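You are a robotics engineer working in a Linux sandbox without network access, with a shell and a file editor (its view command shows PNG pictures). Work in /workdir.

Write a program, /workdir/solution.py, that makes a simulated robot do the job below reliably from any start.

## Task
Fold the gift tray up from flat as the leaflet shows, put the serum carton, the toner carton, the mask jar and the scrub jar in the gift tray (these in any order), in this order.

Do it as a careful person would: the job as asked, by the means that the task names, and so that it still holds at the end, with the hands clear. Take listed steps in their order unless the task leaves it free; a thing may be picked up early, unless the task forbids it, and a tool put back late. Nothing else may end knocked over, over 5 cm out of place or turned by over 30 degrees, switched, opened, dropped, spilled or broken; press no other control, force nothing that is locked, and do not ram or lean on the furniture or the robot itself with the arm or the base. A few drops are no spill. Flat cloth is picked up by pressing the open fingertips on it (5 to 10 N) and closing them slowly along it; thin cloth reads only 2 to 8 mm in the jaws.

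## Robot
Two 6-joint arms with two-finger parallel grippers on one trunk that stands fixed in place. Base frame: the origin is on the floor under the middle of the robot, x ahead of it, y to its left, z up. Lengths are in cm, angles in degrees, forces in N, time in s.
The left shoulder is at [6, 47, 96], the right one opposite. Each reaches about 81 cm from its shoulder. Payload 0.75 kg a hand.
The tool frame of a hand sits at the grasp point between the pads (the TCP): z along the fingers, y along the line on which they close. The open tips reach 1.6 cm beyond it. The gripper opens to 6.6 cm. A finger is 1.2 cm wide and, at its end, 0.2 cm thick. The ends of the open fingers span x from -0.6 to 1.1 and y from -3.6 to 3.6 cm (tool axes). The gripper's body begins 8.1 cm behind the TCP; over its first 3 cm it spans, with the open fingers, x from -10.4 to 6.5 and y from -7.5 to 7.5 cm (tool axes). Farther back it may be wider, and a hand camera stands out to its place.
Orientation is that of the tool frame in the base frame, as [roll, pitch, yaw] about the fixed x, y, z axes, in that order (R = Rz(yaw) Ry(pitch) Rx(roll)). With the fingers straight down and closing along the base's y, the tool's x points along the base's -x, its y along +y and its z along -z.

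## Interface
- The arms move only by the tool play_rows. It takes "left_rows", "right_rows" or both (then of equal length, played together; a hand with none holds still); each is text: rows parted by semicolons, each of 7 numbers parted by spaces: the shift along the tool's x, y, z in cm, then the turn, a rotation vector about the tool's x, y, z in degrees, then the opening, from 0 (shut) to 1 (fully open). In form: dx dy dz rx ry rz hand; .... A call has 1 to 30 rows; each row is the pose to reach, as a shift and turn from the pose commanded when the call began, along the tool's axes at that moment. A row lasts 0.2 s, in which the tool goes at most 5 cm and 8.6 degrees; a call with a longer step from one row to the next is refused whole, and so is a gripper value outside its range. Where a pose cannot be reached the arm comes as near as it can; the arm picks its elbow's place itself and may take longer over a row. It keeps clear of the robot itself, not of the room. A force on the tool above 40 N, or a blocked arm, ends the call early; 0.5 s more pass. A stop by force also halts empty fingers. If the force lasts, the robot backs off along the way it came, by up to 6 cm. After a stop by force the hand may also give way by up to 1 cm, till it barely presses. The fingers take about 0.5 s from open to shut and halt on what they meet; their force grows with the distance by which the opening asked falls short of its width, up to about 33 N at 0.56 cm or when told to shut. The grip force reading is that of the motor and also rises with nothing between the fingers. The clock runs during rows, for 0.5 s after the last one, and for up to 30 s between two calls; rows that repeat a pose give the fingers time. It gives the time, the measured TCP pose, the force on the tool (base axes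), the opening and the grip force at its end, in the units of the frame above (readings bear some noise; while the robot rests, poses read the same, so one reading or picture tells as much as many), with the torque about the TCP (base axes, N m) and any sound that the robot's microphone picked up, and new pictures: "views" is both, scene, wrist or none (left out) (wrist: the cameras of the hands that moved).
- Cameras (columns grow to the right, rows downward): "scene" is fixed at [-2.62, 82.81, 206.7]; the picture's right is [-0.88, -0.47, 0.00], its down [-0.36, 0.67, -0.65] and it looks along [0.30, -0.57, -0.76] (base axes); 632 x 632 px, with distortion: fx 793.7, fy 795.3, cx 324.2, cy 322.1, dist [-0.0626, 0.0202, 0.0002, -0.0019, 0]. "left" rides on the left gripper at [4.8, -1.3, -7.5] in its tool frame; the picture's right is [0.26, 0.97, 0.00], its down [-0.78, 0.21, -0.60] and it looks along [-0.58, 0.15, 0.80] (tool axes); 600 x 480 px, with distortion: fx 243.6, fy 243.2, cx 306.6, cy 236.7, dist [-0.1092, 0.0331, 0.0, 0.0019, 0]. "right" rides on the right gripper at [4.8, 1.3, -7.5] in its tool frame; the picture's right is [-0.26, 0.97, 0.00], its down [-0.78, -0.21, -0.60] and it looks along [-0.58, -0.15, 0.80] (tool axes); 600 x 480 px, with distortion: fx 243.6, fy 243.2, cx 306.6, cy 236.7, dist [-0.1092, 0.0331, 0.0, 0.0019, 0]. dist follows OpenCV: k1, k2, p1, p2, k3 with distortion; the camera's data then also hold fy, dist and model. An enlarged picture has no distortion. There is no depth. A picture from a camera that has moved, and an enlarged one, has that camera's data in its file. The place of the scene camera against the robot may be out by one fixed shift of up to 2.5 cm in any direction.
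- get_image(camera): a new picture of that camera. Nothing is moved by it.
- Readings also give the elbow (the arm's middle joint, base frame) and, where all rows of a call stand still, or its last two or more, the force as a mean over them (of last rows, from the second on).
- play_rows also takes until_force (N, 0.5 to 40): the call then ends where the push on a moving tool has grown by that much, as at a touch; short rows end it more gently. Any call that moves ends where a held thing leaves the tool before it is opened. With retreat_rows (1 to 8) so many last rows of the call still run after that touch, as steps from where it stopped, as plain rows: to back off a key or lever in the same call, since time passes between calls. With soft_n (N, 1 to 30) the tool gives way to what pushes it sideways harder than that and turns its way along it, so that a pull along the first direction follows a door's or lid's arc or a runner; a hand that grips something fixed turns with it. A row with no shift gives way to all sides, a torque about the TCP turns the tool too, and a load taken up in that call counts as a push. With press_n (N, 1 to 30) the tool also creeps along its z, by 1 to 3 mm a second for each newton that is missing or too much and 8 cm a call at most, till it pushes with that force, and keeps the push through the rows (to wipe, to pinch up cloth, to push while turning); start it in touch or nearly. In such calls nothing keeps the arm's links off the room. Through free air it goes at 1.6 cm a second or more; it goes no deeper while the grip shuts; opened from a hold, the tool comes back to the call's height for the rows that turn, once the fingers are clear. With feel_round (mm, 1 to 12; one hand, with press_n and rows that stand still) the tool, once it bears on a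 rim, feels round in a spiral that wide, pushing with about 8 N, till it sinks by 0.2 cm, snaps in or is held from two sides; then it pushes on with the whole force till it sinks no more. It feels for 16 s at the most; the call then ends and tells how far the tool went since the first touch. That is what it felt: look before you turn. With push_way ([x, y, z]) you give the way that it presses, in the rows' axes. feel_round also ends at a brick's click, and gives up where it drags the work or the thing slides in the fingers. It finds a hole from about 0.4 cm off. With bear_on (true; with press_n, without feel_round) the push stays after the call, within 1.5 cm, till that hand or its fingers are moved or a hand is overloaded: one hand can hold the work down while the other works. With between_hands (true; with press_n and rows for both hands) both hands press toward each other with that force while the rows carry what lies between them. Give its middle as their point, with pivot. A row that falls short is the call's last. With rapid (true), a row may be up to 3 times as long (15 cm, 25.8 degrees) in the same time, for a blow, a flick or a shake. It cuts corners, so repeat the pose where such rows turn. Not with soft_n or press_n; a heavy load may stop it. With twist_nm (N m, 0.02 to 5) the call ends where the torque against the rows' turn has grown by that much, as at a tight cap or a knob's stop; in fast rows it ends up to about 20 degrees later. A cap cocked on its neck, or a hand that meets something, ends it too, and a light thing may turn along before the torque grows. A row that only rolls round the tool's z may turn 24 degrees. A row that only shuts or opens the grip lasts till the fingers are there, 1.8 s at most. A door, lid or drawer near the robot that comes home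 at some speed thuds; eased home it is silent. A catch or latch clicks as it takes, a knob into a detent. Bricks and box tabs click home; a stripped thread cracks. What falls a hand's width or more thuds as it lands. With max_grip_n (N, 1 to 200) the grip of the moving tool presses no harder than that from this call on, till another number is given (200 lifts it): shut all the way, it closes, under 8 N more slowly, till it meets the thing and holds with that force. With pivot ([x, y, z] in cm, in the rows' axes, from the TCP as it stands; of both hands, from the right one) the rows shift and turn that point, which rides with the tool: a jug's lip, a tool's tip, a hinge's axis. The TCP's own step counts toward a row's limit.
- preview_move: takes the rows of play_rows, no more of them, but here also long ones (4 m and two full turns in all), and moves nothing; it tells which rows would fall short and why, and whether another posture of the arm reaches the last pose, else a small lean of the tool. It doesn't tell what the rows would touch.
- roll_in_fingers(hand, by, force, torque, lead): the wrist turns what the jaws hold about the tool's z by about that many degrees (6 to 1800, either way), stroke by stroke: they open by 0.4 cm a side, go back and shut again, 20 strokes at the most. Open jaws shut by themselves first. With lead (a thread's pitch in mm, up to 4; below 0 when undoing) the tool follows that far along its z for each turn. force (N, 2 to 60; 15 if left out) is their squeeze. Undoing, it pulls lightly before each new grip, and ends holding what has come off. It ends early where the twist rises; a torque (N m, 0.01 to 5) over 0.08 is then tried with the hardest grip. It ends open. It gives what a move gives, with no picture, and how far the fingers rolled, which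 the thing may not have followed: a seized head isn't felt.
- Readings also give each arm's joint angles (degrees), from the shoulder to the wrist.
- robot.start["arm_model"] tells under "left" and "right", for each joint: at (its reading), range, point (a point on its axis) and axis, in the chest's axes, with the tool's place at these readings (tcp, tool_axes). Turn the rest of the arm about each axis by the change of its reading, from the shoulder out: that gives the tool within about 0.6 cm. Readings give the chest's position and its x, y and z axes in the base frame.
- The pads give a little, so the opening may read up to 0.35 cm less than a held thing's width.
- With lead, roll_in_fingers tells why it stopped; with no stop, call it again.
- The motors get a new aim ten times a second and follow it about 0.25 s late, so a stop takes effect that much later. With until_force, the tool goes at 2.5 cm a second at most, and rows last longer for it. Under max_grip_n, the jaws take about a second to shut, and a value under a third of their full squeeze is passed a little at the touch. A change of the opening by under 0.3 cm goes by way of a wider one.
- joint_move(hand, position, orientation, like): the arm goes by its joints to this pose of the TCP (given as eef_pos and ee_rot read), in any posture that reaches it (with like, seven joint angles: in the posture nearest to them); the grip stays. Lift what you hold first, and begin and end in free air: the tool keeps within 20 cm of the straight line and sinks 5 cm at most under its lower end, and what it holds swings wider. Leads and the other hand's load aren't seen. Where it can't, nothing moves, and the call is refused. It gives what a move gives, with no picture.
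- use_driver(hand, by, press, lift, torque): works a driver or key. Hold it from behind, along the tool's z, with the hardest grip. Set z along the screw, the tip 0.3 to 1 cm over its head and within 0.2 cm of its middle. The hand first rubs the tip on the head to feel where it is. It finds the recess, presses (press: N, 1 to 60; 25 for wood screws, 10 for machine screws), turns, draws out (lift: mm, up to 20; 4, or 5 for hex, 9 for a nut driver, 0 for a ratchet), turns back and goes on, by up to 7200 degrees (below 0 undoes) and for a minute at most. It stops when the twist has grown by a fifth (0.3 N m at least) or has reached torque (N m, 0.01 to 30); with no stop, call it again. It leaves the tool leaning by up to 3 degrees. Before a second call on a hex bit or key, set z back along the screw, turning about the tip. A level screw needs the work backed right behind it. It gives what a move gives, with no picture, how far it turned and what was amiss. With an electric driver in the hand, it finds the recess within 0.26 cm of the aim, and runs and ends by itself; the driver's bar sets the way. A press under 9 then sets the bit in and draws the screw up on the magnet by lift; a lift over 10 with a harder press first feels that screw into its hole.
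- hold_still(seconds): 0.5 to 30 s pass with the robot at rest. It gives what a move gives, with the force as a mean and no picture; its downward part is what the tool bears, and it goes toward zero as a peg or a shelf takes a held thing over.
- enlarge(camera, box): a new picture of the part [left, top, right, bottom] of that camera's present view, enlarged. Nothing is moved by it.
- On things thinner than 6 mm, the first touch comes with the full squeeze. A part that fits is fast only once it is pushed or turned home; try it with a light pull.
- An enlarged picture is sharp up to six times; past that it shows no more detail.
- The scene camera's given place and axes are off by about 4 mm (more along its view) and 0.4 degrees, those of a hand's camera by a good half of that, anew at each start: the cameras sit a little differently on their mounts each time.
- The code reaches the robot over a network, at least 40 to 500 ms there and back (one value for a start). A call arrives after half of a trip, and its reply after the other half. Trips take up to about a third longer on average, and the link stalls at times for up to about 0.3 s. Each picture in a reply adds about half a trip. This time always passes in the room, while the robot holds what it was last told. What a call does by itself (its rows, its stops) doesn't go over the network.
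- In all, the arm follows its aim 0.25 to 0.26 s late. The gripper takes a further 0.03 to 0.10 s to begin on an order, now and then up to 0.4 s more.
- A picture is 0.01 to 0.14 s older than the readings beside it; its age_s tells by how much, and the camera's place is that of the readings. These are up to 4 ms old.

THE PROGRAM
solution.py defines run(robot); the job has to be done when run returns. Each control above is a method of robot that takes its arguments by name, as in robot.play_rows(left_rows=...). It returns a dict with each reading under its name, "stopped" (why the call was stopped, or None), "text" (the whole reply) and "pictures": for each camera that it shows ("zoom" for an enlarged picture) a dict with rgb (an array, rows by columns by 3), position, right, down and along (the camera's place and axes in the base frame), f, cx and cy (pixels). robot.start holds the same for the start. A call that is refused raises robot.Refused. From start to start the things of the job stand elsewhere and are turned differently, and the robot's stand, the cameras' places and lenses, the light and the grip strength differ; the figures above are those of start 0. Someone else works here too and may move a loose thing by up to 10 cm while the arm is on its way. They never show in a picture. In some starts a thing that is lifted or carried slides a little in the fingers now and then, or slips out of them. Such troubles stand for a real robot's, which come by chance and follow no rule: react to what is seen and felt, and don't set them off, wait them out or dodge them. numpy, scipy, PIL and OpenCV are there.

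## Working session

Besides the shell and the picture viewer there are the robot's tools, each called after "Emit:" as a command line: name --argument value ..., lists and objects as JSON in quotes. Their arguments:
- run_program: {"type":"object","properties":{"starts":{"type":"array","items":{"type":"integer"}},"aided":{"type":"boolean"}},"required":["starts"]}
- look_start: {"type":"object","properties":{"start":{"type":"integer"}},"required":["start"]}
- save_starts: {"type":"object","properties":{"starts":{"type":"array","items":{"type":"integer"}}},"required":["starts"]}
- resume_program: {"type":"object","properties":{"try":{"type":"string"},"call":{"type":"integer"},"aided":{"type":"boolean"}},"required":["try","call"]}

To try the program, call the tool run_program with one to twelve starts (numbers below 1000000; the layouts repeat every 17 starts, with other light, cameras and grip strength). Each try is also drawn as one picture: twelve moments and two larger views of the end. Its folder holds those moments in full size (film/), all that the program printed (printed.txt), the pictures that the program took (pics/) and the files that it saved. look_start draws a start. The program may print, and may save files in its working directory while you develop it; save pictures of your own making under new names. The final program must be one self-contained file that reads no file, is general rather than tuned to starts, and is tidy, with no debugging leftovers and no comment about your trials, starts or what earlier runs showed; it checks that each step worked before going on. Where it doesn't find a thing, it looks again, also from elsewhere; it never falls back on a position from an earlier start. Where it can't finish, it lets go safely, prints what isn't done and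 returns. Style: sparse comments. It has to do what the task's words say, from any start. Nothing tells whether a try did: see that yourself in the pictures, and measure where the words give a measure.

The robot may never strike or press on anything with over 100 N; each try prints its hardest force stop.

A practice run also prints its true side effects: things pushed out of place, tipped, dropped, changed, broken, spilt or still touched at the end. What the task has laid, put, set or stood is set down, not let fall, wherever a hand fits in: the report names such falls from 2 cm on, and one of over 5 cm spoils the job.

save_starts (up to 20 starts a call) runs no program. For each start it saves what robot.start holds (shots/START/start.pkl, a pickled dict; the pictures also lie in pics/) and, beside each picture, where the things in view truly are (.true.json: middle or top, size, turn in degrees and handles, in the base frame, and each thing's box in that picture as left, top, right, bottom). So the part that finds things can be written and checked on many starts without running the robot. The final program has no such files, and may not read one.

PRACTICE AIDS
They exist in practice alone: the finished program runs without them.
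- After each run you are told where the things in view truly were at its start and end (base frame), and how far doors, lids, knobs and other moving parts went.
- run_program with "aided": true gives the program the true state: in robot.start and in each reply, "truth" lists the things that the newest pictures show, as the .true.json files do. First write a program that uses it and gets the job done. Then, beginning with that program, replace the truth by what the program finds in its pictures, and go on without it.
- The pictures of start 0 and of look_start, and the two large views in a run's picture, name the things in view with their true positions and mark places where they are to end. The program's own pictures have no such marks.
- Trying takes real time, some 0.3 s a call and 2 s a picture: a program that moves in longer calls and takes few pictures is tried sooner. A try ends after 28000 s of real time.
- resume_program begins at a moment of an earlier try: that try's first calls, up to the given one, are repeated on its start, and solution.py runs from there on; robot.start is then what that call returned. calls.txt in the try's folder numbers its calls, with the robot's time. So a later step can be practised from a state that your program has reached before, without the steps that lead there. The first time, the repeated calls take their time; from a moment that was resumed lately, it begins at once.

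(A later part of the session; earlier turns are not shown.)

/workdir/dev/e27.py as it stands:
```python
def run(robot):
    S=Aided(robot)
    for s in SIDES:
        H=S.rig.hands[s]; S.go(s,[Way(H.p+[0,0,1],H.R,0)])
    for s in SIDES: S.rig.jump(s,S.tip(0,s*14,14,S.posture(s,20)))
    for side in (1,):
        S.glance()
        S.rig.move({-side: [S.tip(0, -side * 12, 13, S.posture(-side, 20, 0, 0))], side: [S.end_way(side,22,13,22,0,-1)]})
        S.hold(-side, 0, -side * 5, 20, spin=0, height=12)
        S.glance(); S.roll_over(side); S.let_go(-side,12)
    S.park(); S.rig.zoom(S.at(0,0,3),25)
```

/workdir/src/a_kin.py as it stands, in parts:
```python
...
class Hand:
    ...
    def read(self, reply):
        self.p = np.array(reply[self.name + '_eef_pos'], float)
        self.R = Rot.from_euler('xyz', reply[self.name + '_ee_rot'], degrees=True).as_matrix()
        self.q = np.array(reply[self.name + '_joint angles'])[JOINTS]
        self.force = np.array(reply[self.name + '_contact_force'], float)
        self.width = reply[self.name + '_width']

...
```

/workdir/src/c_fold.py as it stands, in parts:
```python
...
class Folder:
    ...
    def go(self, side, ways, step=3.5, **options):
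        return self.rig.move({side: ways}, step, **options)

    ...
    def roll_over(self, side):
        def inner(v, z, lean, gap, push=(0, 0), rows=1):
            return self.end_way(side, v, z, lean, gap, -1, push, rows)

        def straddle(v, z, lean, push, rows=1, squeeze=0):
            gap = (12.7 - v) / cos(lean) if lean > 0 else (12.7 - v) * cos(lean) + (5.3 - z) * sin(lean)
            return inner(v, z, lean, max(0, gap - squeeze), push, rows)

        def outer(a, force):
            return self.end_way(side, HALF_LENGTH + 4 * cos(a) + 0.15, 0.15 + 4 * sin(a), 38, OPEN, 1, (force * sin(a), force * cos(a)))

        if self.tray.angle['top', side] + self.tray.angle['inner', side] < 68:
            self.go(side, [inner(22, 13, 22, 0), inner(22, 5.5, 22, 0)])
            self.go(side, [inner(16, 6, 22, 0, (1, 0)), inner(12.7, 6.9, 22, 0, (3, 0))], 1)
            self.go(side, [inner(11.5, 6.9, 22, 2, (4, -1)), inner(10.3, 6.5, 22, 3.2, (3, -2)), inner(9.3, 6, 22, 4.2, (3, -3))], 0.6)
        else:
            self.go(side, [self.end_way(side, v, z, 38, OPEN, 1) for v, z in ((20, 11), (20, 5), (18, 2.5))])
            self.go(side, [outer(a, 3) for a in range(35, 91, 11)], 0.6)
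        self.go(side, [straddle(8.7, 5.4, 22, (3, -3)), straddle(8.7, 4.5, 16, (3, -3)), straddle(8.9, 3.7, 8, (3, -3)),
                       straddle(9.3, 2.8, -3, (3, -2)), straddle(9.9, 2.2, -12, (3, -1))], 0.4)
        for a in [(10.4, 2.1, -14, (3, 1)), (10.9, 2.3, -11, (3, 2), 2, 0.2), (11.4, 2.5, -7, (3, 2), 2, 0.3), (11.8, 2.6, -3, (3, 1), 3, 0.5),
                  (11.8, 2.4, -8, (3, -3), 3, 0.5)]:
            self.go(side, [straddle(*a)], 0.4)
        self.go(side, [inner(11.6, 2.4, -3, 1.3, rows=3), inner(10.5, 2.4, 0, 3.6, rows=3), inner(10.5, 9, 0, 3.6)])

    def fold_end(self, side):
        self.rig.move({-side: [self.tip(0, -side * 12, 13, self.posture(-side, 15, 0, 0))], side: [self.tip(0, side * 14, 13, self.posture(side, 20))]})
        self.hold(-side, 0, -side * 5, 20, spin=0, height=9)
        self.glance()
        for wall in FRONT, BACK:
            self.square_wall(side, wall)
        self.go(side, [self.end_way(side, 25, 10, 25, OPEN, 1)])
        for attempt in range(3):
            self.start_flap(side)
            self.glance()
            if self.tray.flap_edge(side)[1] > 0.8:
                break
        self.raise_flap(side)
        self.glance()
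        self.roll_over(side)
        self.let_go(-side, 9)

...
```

View /tmp/m.png

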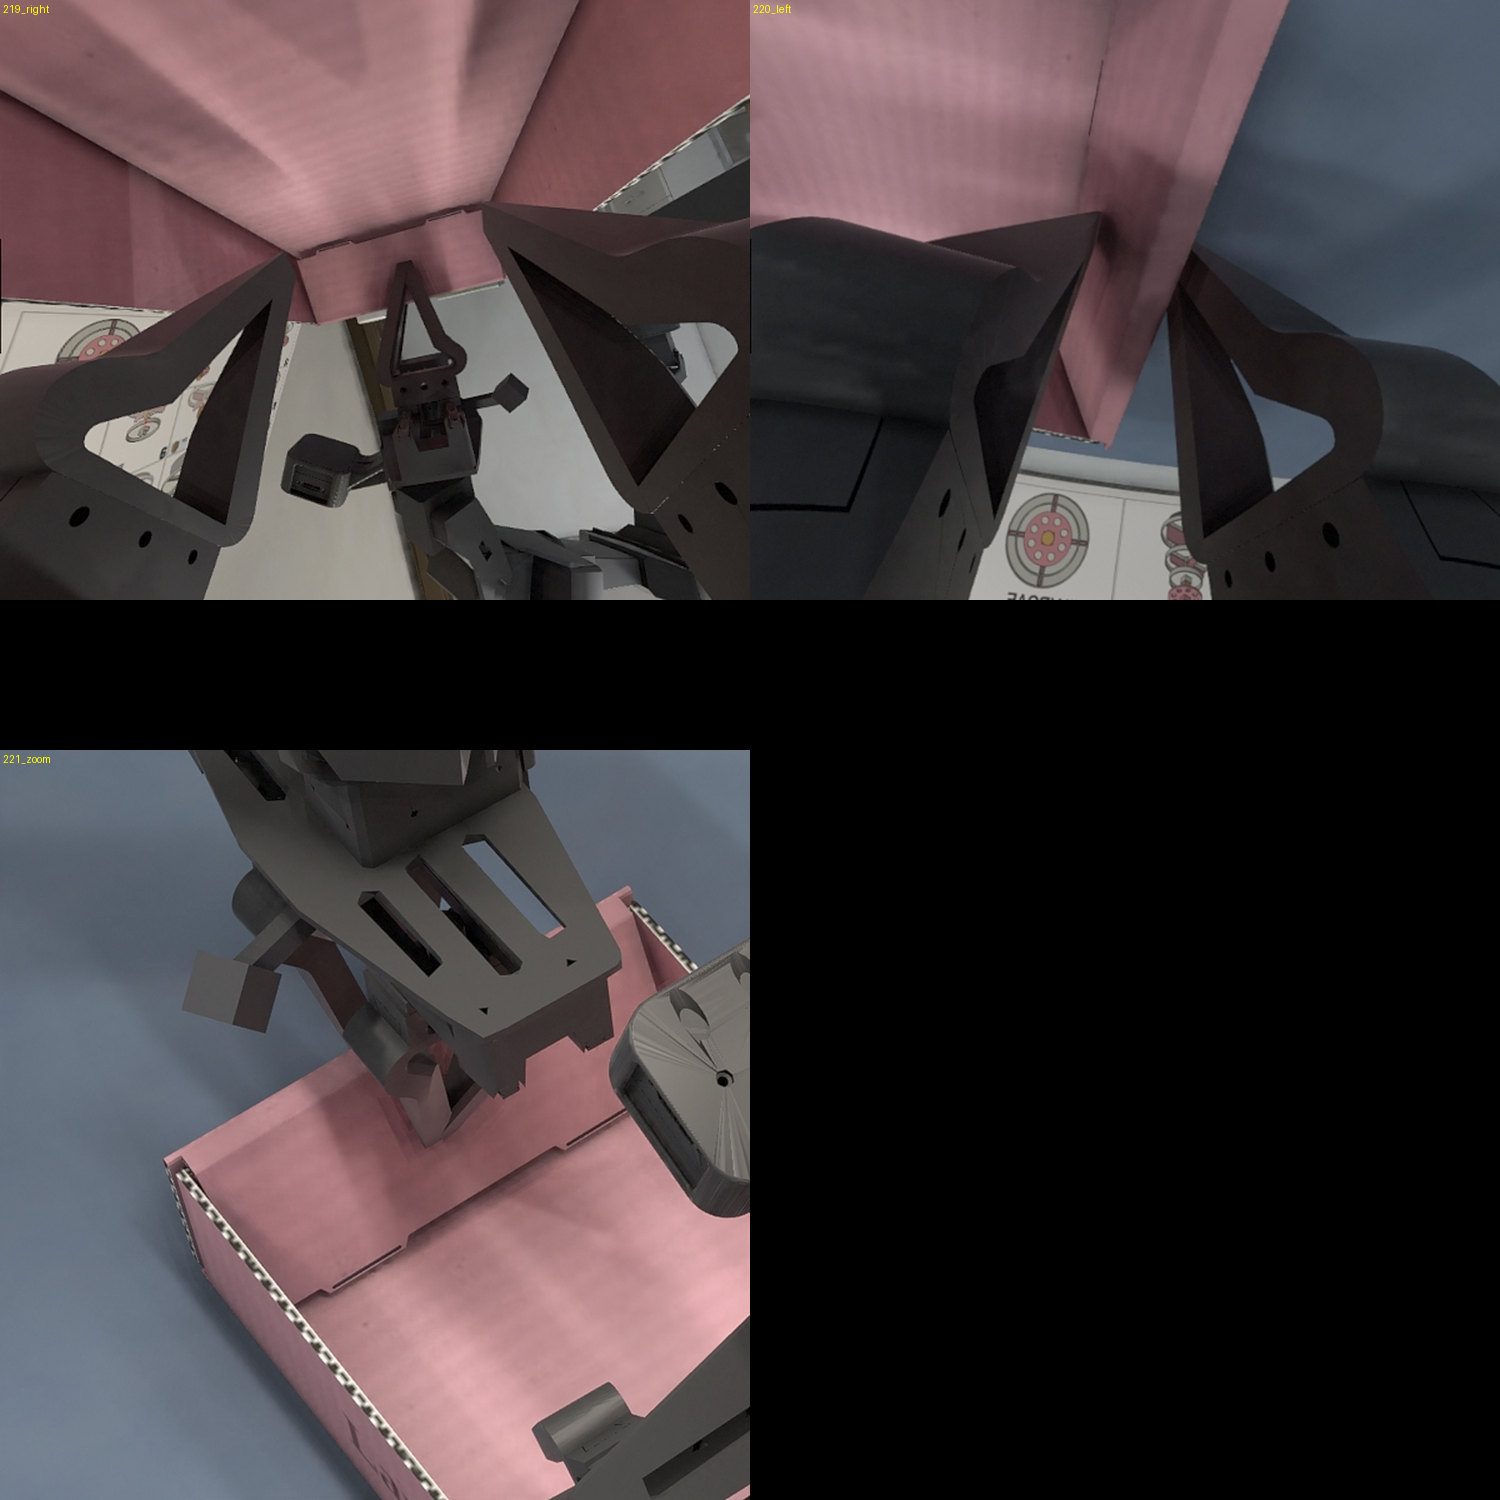

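```bash
cd /workdir; python - <<'E'
s=open('src/c_fold.py').read()
a=s.index("        self.go(side, [straddle(8.7, 5.4"); b=s.index("    def fold_end")
s=s[:a]+'''        self.go(side, [straddle(8.7, 5.4, 22, (3, -3)), straddle(8.7, 4.5, 16, (3, -3)), straddle(8.9, 3.7, 8, (3, -3)),
                       straddle(9.2, 2.8, 2, (3, -3)), straddle(9.3, 1.6, -2, (2, -3)), straddle(9.3, 0.4, -3, (2, -3))], 0.4)
        for a in [(10, 0.45, -3, (1, 1)), (10.6, 0.55, -3, (1, 2), 2, 0.3), (11.3, 0.6, -3, (1, 2), 2, 0.4), (11.8, 0.6, -2, (1, 1), 3, 0.7),
                  (11.8, 0.3, -2, (1, -5), 3, 0.7)]:
            self.go(side, [straddle(*a)], 0.4)
        self.go(side, [inner(11.6, 0.5, 0, 1.3, rows=3), inner(10.5, 0.8, 0, 3.6, rows=3), inner(10.5, 9, 0, 3.6)])

'''+s[b:]
open('src/c_fold.py','w').write(s)
E
RES=7 ./mk2 dev/e27.py
```

```text
(no output)
```

Emit:
resume_program --try "049_start7" --call 161 --aided true

```text
start 7: the program ran to its end; ended at 385 s after 21 calls; force stops 0; side effects: none; picture: runs/053_start7/film.png
truly, at the start (base frame, cm): gift tray middle [38.6, -2.1, 74.9], turned -90.0 degrees; serum carton middle [33.0, 35.6, 76.3], turned 27.0 degrees; gift tray inside top [39.0, -2.1, 75.1], turned -90.0 degrees; toner carton middle [47.7, -38.5, 76.5], turned -43.0 degrees; mask jar middle [48.2, 32.8, 76.8], turned -82.0 degrees; scrub jar middle [52.5, -24.9, 76.8], turned -165.0 degrees; gift tray right outer wall middle [38.7, -17.2, 74.9], turned to 0.0 degrees (shut 90.0, open 0.0); gift tray right wall top middle [38.7, -20.1, 74.9], turned to -0.0 degrees (shut 90.0, open 0.0); gift tray right inner wall middle [38.8, -22.9, 74.9], turned to 0.0 degrees (shut 90.0, open 0.0); gift tray right front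 ear middle [29.1, -17.6, 74.9], turned to 0.0 degrees (shut 90.0, open 0.0); gift tray right back ear middle [48.3, -17.4, 74.9], turned to 0.0 degrees (shut 90.0, open 0.0); gift tray left front ear middle [28.9, 13.3, 74.9], turned to 0.0 degrees (shut 90.0, open 0.0); gift tray left outer wall middle [38.5, 13.1, 74.9], turned to 0.0 degrees (shut 90.0, open 0.0); gift tray left wall top middle [38.4, 16.0, 74.9], turned to -0.0 degrees (shut 90.0, open 0.0); blue work board middle [40.6, -2.1, 74.4], turned -90.0 degrees; gift tray left inner wall middle [38.4, 18.8, 74.9], turned to -0.0 degrees (shut 90.0, open 0.0)
truly, at the end (base frame, cm): gift tray middle [39.6, -1.7, 74.9], turned -92.0 degrees; serum carton middle [33.0, 35.6, 76.3], turned 26.0 degrees; gift tray inside top [40.0, -1.7, 75.1], turned -92.0 degrees; toner carton middle [47.7, -38.8, 76.5], turned -42.0 degrees; mask jar middle [48.3, 32.7, 76.8], turned -82.0 degrees; scrub jar middle [52.5, -25.0, 76.8], turned -165.0 degrees; gift tray left wall top middle [40.0, 10.6, 80.1], turned to 78.3 degrees (shut 90.0, open 0.0); gift tray left inner wall middle [40.0, 10.2, 77.7], turned to 100.7 degrees (shut 90.0, open 0.0); gift tray left outer wall middle [40.0, 10.9, 77.5], turned to 89.6 degrees (shut 90.0, open 0.0); gift tray right front ear middle [35.0, -14.9, 77.4], turned to 69.7 degrees (shut 90.0, open 0.0); gift tray right back ear middle [43.4, -15.2, 77.4], turned to 68.4 degrees (shut 90.0, open 0.0); gift tray right outer wall middle [39.1, -16.8, 75.0], turned to 0.1 degrees (shut 90.0, open 0.0); gift tray right wall top middle [39.1, -19.7, 75.0], turned to -0.0 degrees (shut 90.0, open 0.0); gift tray right inner wall middle [39.0, -22.5, 75.0], turned to -0.0 degrees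 (shut 90.0, open 0.0); gift tray front wall middle [32.4, -1.4, 77.5], turned to 90.0 degrees (shut 90.0, open 0.0); gift tray back wall middle [46.7, -1.9, 77.5], turned to 90.5 degrees (shut 90.0, open 0.0)
truly, parts that move: gift tray right outer wall turns from 90 (shut) to 0 (open) degrees: 0 at the start, 0 to 0.2 on the way, 0.1 at the end; gift tray right wall top turns from 90 (shut) to 0 (open) degrees: -0 at the start, -0 to -0 on the way, -0 at the end; gift tray right inner wall turns from 90 (shut) to 0 (open) degrees: 0 at the start, 0 to 0 on the way, -0 at the end; gift tray right front ear turns from 90 (shut) to 0 (open) degrees: 0 at the start, 0 to 69.7 on the way, 69.7 at the end; gift tray right back ear turns from 90 (shut) to 0 (open) degrees: 0 at the start, 0 to 68.4 on the way, 68.4 at the end; gift tray left front ear turns from 90 (shut) to 0 (open) degrees: 0 at the start, 0 to 90 on the way, 89.6 at the end; gift tray left outer wall turns from 90 (shut) to 0 (open) degrees: 0 at the start, 0 to 90.5 on the way, 89.6 at the end; gift tray left wall top turns from 90 (shut) to 0 (open) degrees: -0 at the start, -0 to 98.1 on the way, 78.3 at the end
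=88 lfe=88 liw=32 low=51 lwt=56 rbe=68 rfe=70 T39.5,-1.7,-2
[6] hold r [-0.1 -4.9  2.5] e[-0.1  0.1  0. ] F[2. 1. 2.] q5=40 bw=91 fw=90 lbe=88 lfe=88 liw=32 low=51 lwt=56 rbe=68 rfe=70 T39.5,-1.7,-2
[7] hold r [-0.3 -5.3  0.2] e[-0.3 -0.3 -0. ] F[-6. -6. 15.] q5=38 bw=91 fw=90 lbe=88 lfe=88 liw=32 low=51 lwt=56 rbe=68 rfe=70 T39.5,-1.7,-2
[8] hold r [-0.3 -5.3  0.2] e[-0.3 -0.3  0.1] F[-6. -4. 25.] q5=38 bw=91 fw=90 lbe=88 lfe=88 liw=32 low=51 lwt=56 rbe=68 rfe=70 T39.5,-1.6,-2
[9] roll_over l [-0.  12.8  6.7][ 0.  18.1  2.6] e[0.  0.1 0.1] F[-5.  2.  2.] q5=39 bw=91 fw=90 lbe=88 lfe=88 liw=33 low=51 lwt=57 rbe=68 rfe=70 T39.5,-1.6,-2
[10] roll_over l [0.1 7.5 8.4][-0.1 12.6  4.2] e[ 0.  -0.   0.1] F[-6.  9.  3.] q5=38 bw=91 fw=90 lbe=90 lfe=90 liw=32 low=90 lwt=56 rbe=68 rfe=70 T39.6,-1.6,-2
   >> stopped in row 16 (left hand): the held thing left the tool; the commanded pose is now the measured one
[12] roll_over l [0.1 9.4 0.2][ 0.  12.6  0.3] e[ 0.1  0.2 -0.2] F[-3.  8.  6.] q5=61 bw=91 fw=90 lbe=90 lfe=90 liw=55 low=89 lwt=98 rbe=68 rfe=70 T39.6,-1.7,-2
[13] roll_over l [ 0.1 10.   0.2][ 0.1 12.6  0.3] e[ 0.1  0.1 -0.3] F[ 5. -3. -1.] q5=60 bw=91 fw=90 lbe=90 lfe=90 liw=67 low=89 lwt=94 rbe=68 rfe=70 T39.6,-1.7,-2
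[14] roll_over l [ 0.1 10.8  0.2][ 0.1 12.6  0.3] e[ 0.2  0.4 -0.4] F[ 2.  1. -6.] q5=61 bw=91 fw=90 lbe=90 lfe=90 liw=95 low=89 lwt=75 rbe=68 rfe=70 T39.6,-1.7,-2
[15] roll_over l [ 0.2 11.7  0.3][ 0.1 12.6  0.3] e[ 0.2  0.4 -0.3] F[ 5. -1. -2.] q5=60 bw=91 fw=90 lbe=90 lfe=90 liw=109 low=90 lwt=72 rbe=68 rfe=70 T39.6,-1.7,-2
[16] roll_over l [ 0.2 11.7  0.3][ 0.1 12.6  0.3] e[ 0.2  0.3 -0.3] F[ 5. -4. -3.] q5=59 bw=91 fw=90 lbe=90 lfe=90 liw=108 low=90 lwt=72 rbe=68 rfe=70 T39.6,-1.7,-2
[17] roll_over l [ 0.2 11.7  0.3][ 0.2 12.6  0.3] e[ 0.2  0.3 -0. ] F[-1.  4. 13.] q5=59 bw=91 fw=90 lbe=90 lfe=90 liw=108 low=90 lwt=72 rbe=68 rfe=70 T39.6,-1.7,-2
[18] roll_over l [ 0.  10.5  8.6][ 0.  14.1  8.6] e[ 0.  -0.  -0.4] F[-1.  0. -3.] q5=67 bw=91 fw=90 lbe=90 lfe=90 liw=101 low=90 lwt=78 rbe=68 rfe=70 T39.6,-1.7,-2
[19] let_go r [-0.3 -5.4 11.5] e[-0.1  0.  -0.5] F[ 0. -1. -3.] q5=51 bw=90 fw=90 lbe=90 lfe=90 liw=101 low=90 lwt=78 rbe=68 rfe=70 T39.6,-1.7,-2
[20] park l [-0.1 14.  12.7] e[-0.1 -0.  -0.3] F[ 4. -4. -2.] q5=53 bw=90 fw=90 lbe=90 lfe=90 liw=101 low=90 lwt=78 rbe=68 rfe=70 T39.6,-1.7,-2
[20] park r [ -0.1 -13.9  12.8] e[-0.1  0.1 -0.2] F[ 4.  4. -1.] q5=50 bw=90 fw=90 lbe=90 lfe=90 liw=101 low=90 lwt=78 rbe=68 rfe=70 T39.6,-1.7,-2
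```

```bash
cd /workdir; ls; ls src dev runs; wc -l src/*.py dev/aid.py; cat mk2; cat pr; cat mont
```

```text
dev
mk
mk2
mont
pics
pr
runs
shots
solution.py
src
start0
dev:
aid.py
arm.py
com.py
e1.py
e10.py
e11.py
e12.py
e13.py
e14.py
e15.py
e16.py
e17.py
e18.py
e19.py
e2.py
e20.py
e21.py
e22.py
e23.py
e24.py
e25.py
e26.py
e27.py
e28.py
e3.py
e4.py
e5.py
e6.py
e7.py
e8.py
e9.py
fake.py
fold.py
k1.py
kin.py
lib0.py
res16.py
res7.py
rig.py

runs:
002_start16
003_start1
004_start1
005_start1
005_start7
006_start7
007_start1
008_start1
008_start7
009_start1
010_start1
011_start1
012_start1
013_start1
014_start1
015_start1
016_start1
017_start1
018_start1
019_start1
020_start2
021_start2
022_start2
023_start2
024_start2
025_start2
026_start2
027_start2
028_start16
029_start16
030_start16
031_start16
032_start16
033_start16
034_start16
034_start7
035_start16
036_start16
037_start16
038_start16
039_start7
040_start7
041_start7
042_start7
043_start7
044_start7
045_start7
046_start7
047_start7
048_start7
049_start7
050_start7
051_start7
052_start7
053_start7

src:
a_kin.py
b_model.py
c_fold.py
  263 src/a_kin.py
   19 src/b_model.py
  271 src/c_fold.py
   48 dev/aid.py
  601 total
#!/bin/bash
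cd /workdir; cat src/a_kin.py src/b_model.py src/c_fold.py dev/res${RES:-16}.py dev/aid.py "$@" > solution.py
#!/bin/bash
# pr RUN PATTERN
grep -E "${2:-.}" /workdir/runs/$1*/printed.txt | sed -e 's/ q5=[0-9]*//' -e 's/\. \+/ /g' -e 's/\[ \+/[/g' -e 's/  */ /g' | cut -c1-${W:-200}
#!/usr/bin/env python3
import sys,glob
from PIL import Image,ImageDraw
a=sys.argv[1:]; S=int(a[0]); C=int(a[1]); fs=a[2:]
W=Image.new('RGB',(S*C,S*((len(fs)+C-1)//C)))
for j,f in enumerate(fs):
    im=Image.open(f).convert('RGB'); k=S/max(im.size); im=im.resize((int(im.width*k),int(im.height*k)),Image.LANCZOS)
    im=im.point(lambda v:int(255*(v/255)**0.75))
    ImageDraw.Draw(im).text((3,3),f.split('/')[-1][:-4],fill=(255,255,0))
    W.paste(im,((j%C)*S,(j//C)*S))
W.save('/tmp/m.png')
```

```bash
cd /workdir; cat src/a_kin.py src/b_model.py
```

```text
"""Folds the gift tray up from its flat blank and packs the two cartons and the two jars into it."""
import re

import cv2
import numpy as np
from scipy.spatial.transform import Rotation as Rot

LEFT, RIGHT = 1, -1
FRONT, BACK = -1, 1
SIDES = {LEFT: 'left', RIGHT: 'right'}
JOINTS = [0, 1, 3, 4, 5, 6]
STIFFNESS = np.array([70, 265, 227, 10, 37, 10.0])  # N m per radian
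OPEN = 6.6
DOWN = np.diag([-1.0, 1.0, -1.0])
UP = np.array([0, 0, 1.0])


class Trouble(Exception):
    """A move could not be made as planned; the step may be tried again."""


class GiveUp(Exception):
    """The job cannot be finished."""


def sin(degrees):
    return np.sin(np.radians(degrees))


def cos(degrees):
    return np.cos(np.radians(degrees))


def turn(axis, degrees):
    x, y, z = axis
    K = np.array([[0, -z, y], [z, 0, -x], [-y, x, 0]])
    return np.eye(3) + sin(degrees) * K + (1 - cos(degrees)) * K @ K


def Rx(degrees):
    return turn((1, 0, 0), degrees)


def Ry(degrees):
    return turn((0, 1, 0), degrees)


def Rz(degrees):
    return turn((0, 0, 1), degrees)


def rotvec(R):
    return np.degrees(cv2.Rodrigues(R)[0].ravel())


def rotation(vector):
    return cv2.Rodrigues(np.radians(np.asarray(vector, float)))[0]


# ---------------------------------------------------------------- arms

class Arm:
    def __init__(self, model, chest):
        self.at = np.array(model['at'])[JOINTS]
        self.range = np.array(model['range'])[JOINTS]
        self.axis = np.array(model['axis'])[JOINTS]
        self.axis /= np.linalg.norm(self.axis, axis=1)[:, None]
        self.point = np.array(model['point'])[JOINTS] + chest
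        self.tcp = np.array(model['tcp']) + chest
        self.tool = Rot.from_matrix(np.array(model['tool_axes']).T).as_matrix()

    def chain(self, q):
        R, t, axes, points = np.eye(3), np.zeros(3), [], []
        for axis, point, change in zip(self.axis, self.point, q - self.at):
            axis, point = R @ axis, R @ point + t
            axes.append(axis)
            points.append(point)
            Q = rotation(axis * change)
            R, t = Q @ R, Q @ (t - point) + point
        return R @ self.tcp + t, R @ self.tool, np.array(axes), np.array(points)

    def pose(self, q):
        return self.chain(q)[:2]

    def solve(self, p, R, q):
        """Joint angles for a pose, near q; None where they are out of range or the wrist is nearly straight."""
        for _ in range(40):
            x, M, axes, points = self.chain(q)
            error = np.r_[p - x, 20 * np.radians(rotvec(R @ M.T))]
            if np.abs(error).max() < 0.003:
                inside = (q > self.range[:, 0] + 2).all() and (q < self.range[:, 1] - 2).all()
                return q if inside and q[4] > 8 else None
            J = np.vstack([np.cross(axes, x - points).T, 20 * axes.T])
            step = np.degrees(np.linalg.solve(J.T @ J + 0.05 * np.eye(6), J.T @ error))
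            q = q + step * min(1, 25 / np.abs(step).max())
        return None

    def aim(self, q, way, wrench):
        """The pose to command so that the soft joints, moving this way under this load, come to q."""
        x, _, axes, points = self.chain(q)
        lever = np.einsum('ij,ij->i', np.cross(x - points, -UP), axes) / 50
        load = 0.35 * lever[1] + 0.65 * np.cross(points[4] - points[1], -UP) @ axes[1] / 50
        sag = np.array([0, 0.1 - 1.28 * load, -0.5, 0.04 - 1.2 * lever[3], -1.2 * lever[4], 0])
        friction = np.array([0.22, 0.75 * load, 0.42, 0.12, 0.1, 0.22])
        torque = (np.cross(axes, x - points) @ wrench[:3] + axes @ wrench[3:]) / 100
        return self.pose(q + sag + friction * way + np.degrees(torque / STIFFNESS))


class Way:
    """A waypoint: the TCP's pose, the opening in cm, and a push to exert at a point beside the TCP."""

    def __init__(self, p, R, gap, push=(0, 0, 0), lever=(0, 0, 0), rows=1):
        self.p, self.R, self.gap, self.rows = np.array(p, float), R, gap, rows
        self.wrench = np.r_[push, np.cross(lever, push)]


def tip_offset(R, finger, gap):
    """From the TCP to the lowest corner of a fingertip; finger is its side on the tool's y."""
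    return R @ [0.25, finger * gap / 2, 1.6] - UP * (0.7 * abs(R[2, 0]) + 0.1 * abs(R[2, 1]))


def tip(point, R, gap=0, finger=0, push=(0, 0, 0), rows=1):
    offset = tip_offset(R, finger, gap)
    return Way(point - offset, R, gap, push, offset, rows)


def hand_points(p, R, gap):
    """Points on the surface of a hand: fingers, rail, both cameras and motor."""
    points = []
    for back in np.arange(0, 9.8, 0.8):
        for x in (-0.6 - 0.3 * back, 0.25, 1.1 + 0.15 * back):
            for y in (gap / 2, gap / 2 + 0.2 + 0.23 * back):
                points += [(x, y, 1.6 - back), (x, -y, 1.6 - back)]
    for low, high in (((-3, -7.5, -11), (3, 7.5, -8.1)), ((-11.3, -2.7, -15), (-3, 2.7, -8.1)),
                      ((3, -2.2, -10), (6.6, 2.2, -6.6)), ((-3.5, -3.5, -22), (3.5, 3.5, -11))):
        grid = np.meshgrid(*[np.linspace(a, b, int((b - a) / 1.8) + 2) for a, b in zip(low, high)])
        points += list(np.reshape(grid, (3, -1)).T)
    return p + np.array(points) @ R.T


class Hand:
    def __init__(self, side, start):
        self.name = SIDES[side]
        self.arm = Arm(start['arm_model'][self.name], np.array(start['chest position']))
        self.read(start)
        self.gap = min(OPEN, self.width)
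        self.rest()

    def read(self, reply):
        self.p = np.array(reply[self.name + '_eef_pos'], float)
        self.R = Rot.from_euler('xyz', reply[self.name + '_ee_rot'], degrees=True).as_matrix()
        self.q = np.array(reply[self.name + '_joint angles'])[JOINTS]
        self.force = np.array(reply[self.name + '_contact_force'], float)
        self.width = reply[self.name + '_width']

    def rest(self, command=None):
        self.goal, self.way, self.wrench = self.q, np.zeros(6), np.zeros(6)
        self.command = command or self.arm.aim(self.q, self.way, self.wrench)

    def tip(self, finger=0):
        return self.p + tip_offset(self.R, finger, self.width)

    def reaches(self, ways):
        q = self.arm.at
        for way in ways:
            q = self.arm.solve(way.p, way.R, q)
            if q is None:
                return False
        return True

    def plan(self, ways, step):
        """Joint angles, opening and wrench for each row on straight lines through the waypoints."""
        p, R = self.arm.pose(self.goal)
        q, gap, wrench, path = self.goal, self.gap, self.wrench, []
        for way in ways:
            spin = rotvec(R.T @ way.R)
            rows = int(np.ceil(max(np.linalg.norm(way.p - p) / step, np.linalg.norm(spin) / 7, way.rows,
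                                   np.linalg.norm((way.wrench - wrench)[:3]) / 5)))
            for f in np.arange(1, rows + 1) / rows:
                q = self.arm.solve(p + (way.p - p) * f, R @ rotation(spin * f), q)
                if q is None:
                    raise Trouble(f'the {self.name} hand cannot reach {np.round(way.p, 1)}')
                path.append((q, gap + (way.gap - gap) * f, wrench + (way.wrench - wrench) * f))
            p, R, gap, wrench = way.p, way.R, way.gap, way.wrench
        return path

    def commands(self, path):
        out = []
        for q, gap, self.wrench in path:
            self.way = np.clip(self.way + (q - self.goal) / 0.08, -1, 1)
            self.goal = q
            out.append((*self.arm.aim(q, self.way, self.wrench), gap))
        return out

    def spaced(self, commands):
        """The commands with more put between those that lie farther apart than a row may go."""
        (p0, R0), out = self.command, []
        for p, R, gap in commands:
            spin = rotvec(R0.T @ R)
            parts = int(max(np.linalg.norm(p - p0) / 4.8, np.linalg.norm(spin) / 8.3)) + 1
            out += [(p0 + (p - p0) * f, R0 @ rotation(spin * f), gap) for f in np.arange(1, parts + 1) / parts]
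            p0, R0 = p, R
        return out

    def rows(self, commands):
        p0, R0 = self.command
        rows = [[*(R0.T @ (p - p0)), *rotvec(R0.T @ R), np.clip(gap / OPEN, 0, 1)] for p, R, gap in commands]
        self.command, self.gap = commands[-1][:2], commands[-1][2]
        return ';'.join(' '.join(f'{x:.3f}' for x in row) for row in rows)


class Rig:
    def __init__(self, robot):
        self.robot = robot
        self.hands = {side: Hand(side, robot.start) for side in SIDES}
        self.adrift = False

    def call(self, control, **arguments):
        try:
            reply = getattr(self.robot, control)(**arguments)
        except self.robot.Refused as refusal:
            raise Trouble(str(refusal))
        if 'left_eef_pos' in reply:
            for hand in self.hands.values():
                hand.read(reply)
        return reply

    def jump(self, side, way):
        hand = self.hands[side]
        q = hand.arm.solve(way.p, way.R, hand.arm.at)
        if q is None:
            raise Trouble(f'the {hand.name} hand cannot reach {np.round(way.p, 1)}')
        self.call('joint_move', hand=hand.name, position=way.p.tolist(), like=np.insert(q, 2, 0).tolist(),
                  orientation=Rot.from_matrix(way.R).as_euler('xyz', degrees=True).tolist())
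        hand.rest((way.p, way.R))

    def move(self, ways, step=3.5, carrying=False, **options):
        """Moves the hands, given as {side: waypoints}, together; returns the text of the replies."""
        paths = {self.hands[side]: self.hands[side].plan(some, step) for side, some in ways.items()}
        commands, text = {hand: hand.commands(path) for hand, path in paths.items()}, ''
        while any(commands.values()):
            commands = {hand: hand.spaced(some or [(*hand.command, hand.gap)]) for hand, some in commands.items()}
            count = min(30, max(map(len, commands.values())))
            rows = {hand.name + '_rows': hand.rows((some + some[-1:] * count)[:count]) for hand, some in commands.items()}
            reply = self.call('play_rows', **rows, **options)
            text, stopped = text + reply['text'], reply['stopped']
            if stopped:
                self.adrift = True
                row = re.search(r'row (\d+)', stopped)
                if carrying or not row or 'left the tool' not in stopped:
                    for hand in self.hands.values():
                        hand.rest()
                    raise Trouble(stopped)
                # Card that springs out of the jaws ends the call and takes the push off both hands.
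                count = int(row[1])
                for hand in self.hands.values():
                    some = commands.get(hand, [(*hand.command, hand.gap)])
                    commands[hand] = some + some[-1:] * max(0, count + 1 - len(some))
                    hand.command = hand.arm.aim(hand.q, np.zeros(6), np.zeros(6))
            commands = {hand: some[count:] for hand, some in commands.items()}
        return text


# ---------------------------------------------------------------- the tray

HALF_WIDTH, HALF_LENGTH, WALL = 7.15, 12.55, 5.0


class Tray:
    def __init__(self, origin, yaw):
        self.origin, self.yaw, self.angle = np.array(origin, float), yaw, {}

    @property
    def axes(self):
        return Rz(self.yaw)

    def flap_edge(self, side):
        angles = np.cumsum([self.angle[part, side] for part in ('outer', 'top', 'inner')])
        lengths = np.array([5.15, 0.63, 4.82])
        return HALF_LENGTH + lengths @ cos(angles), 0.15 + lengths @ sin(angles)
```

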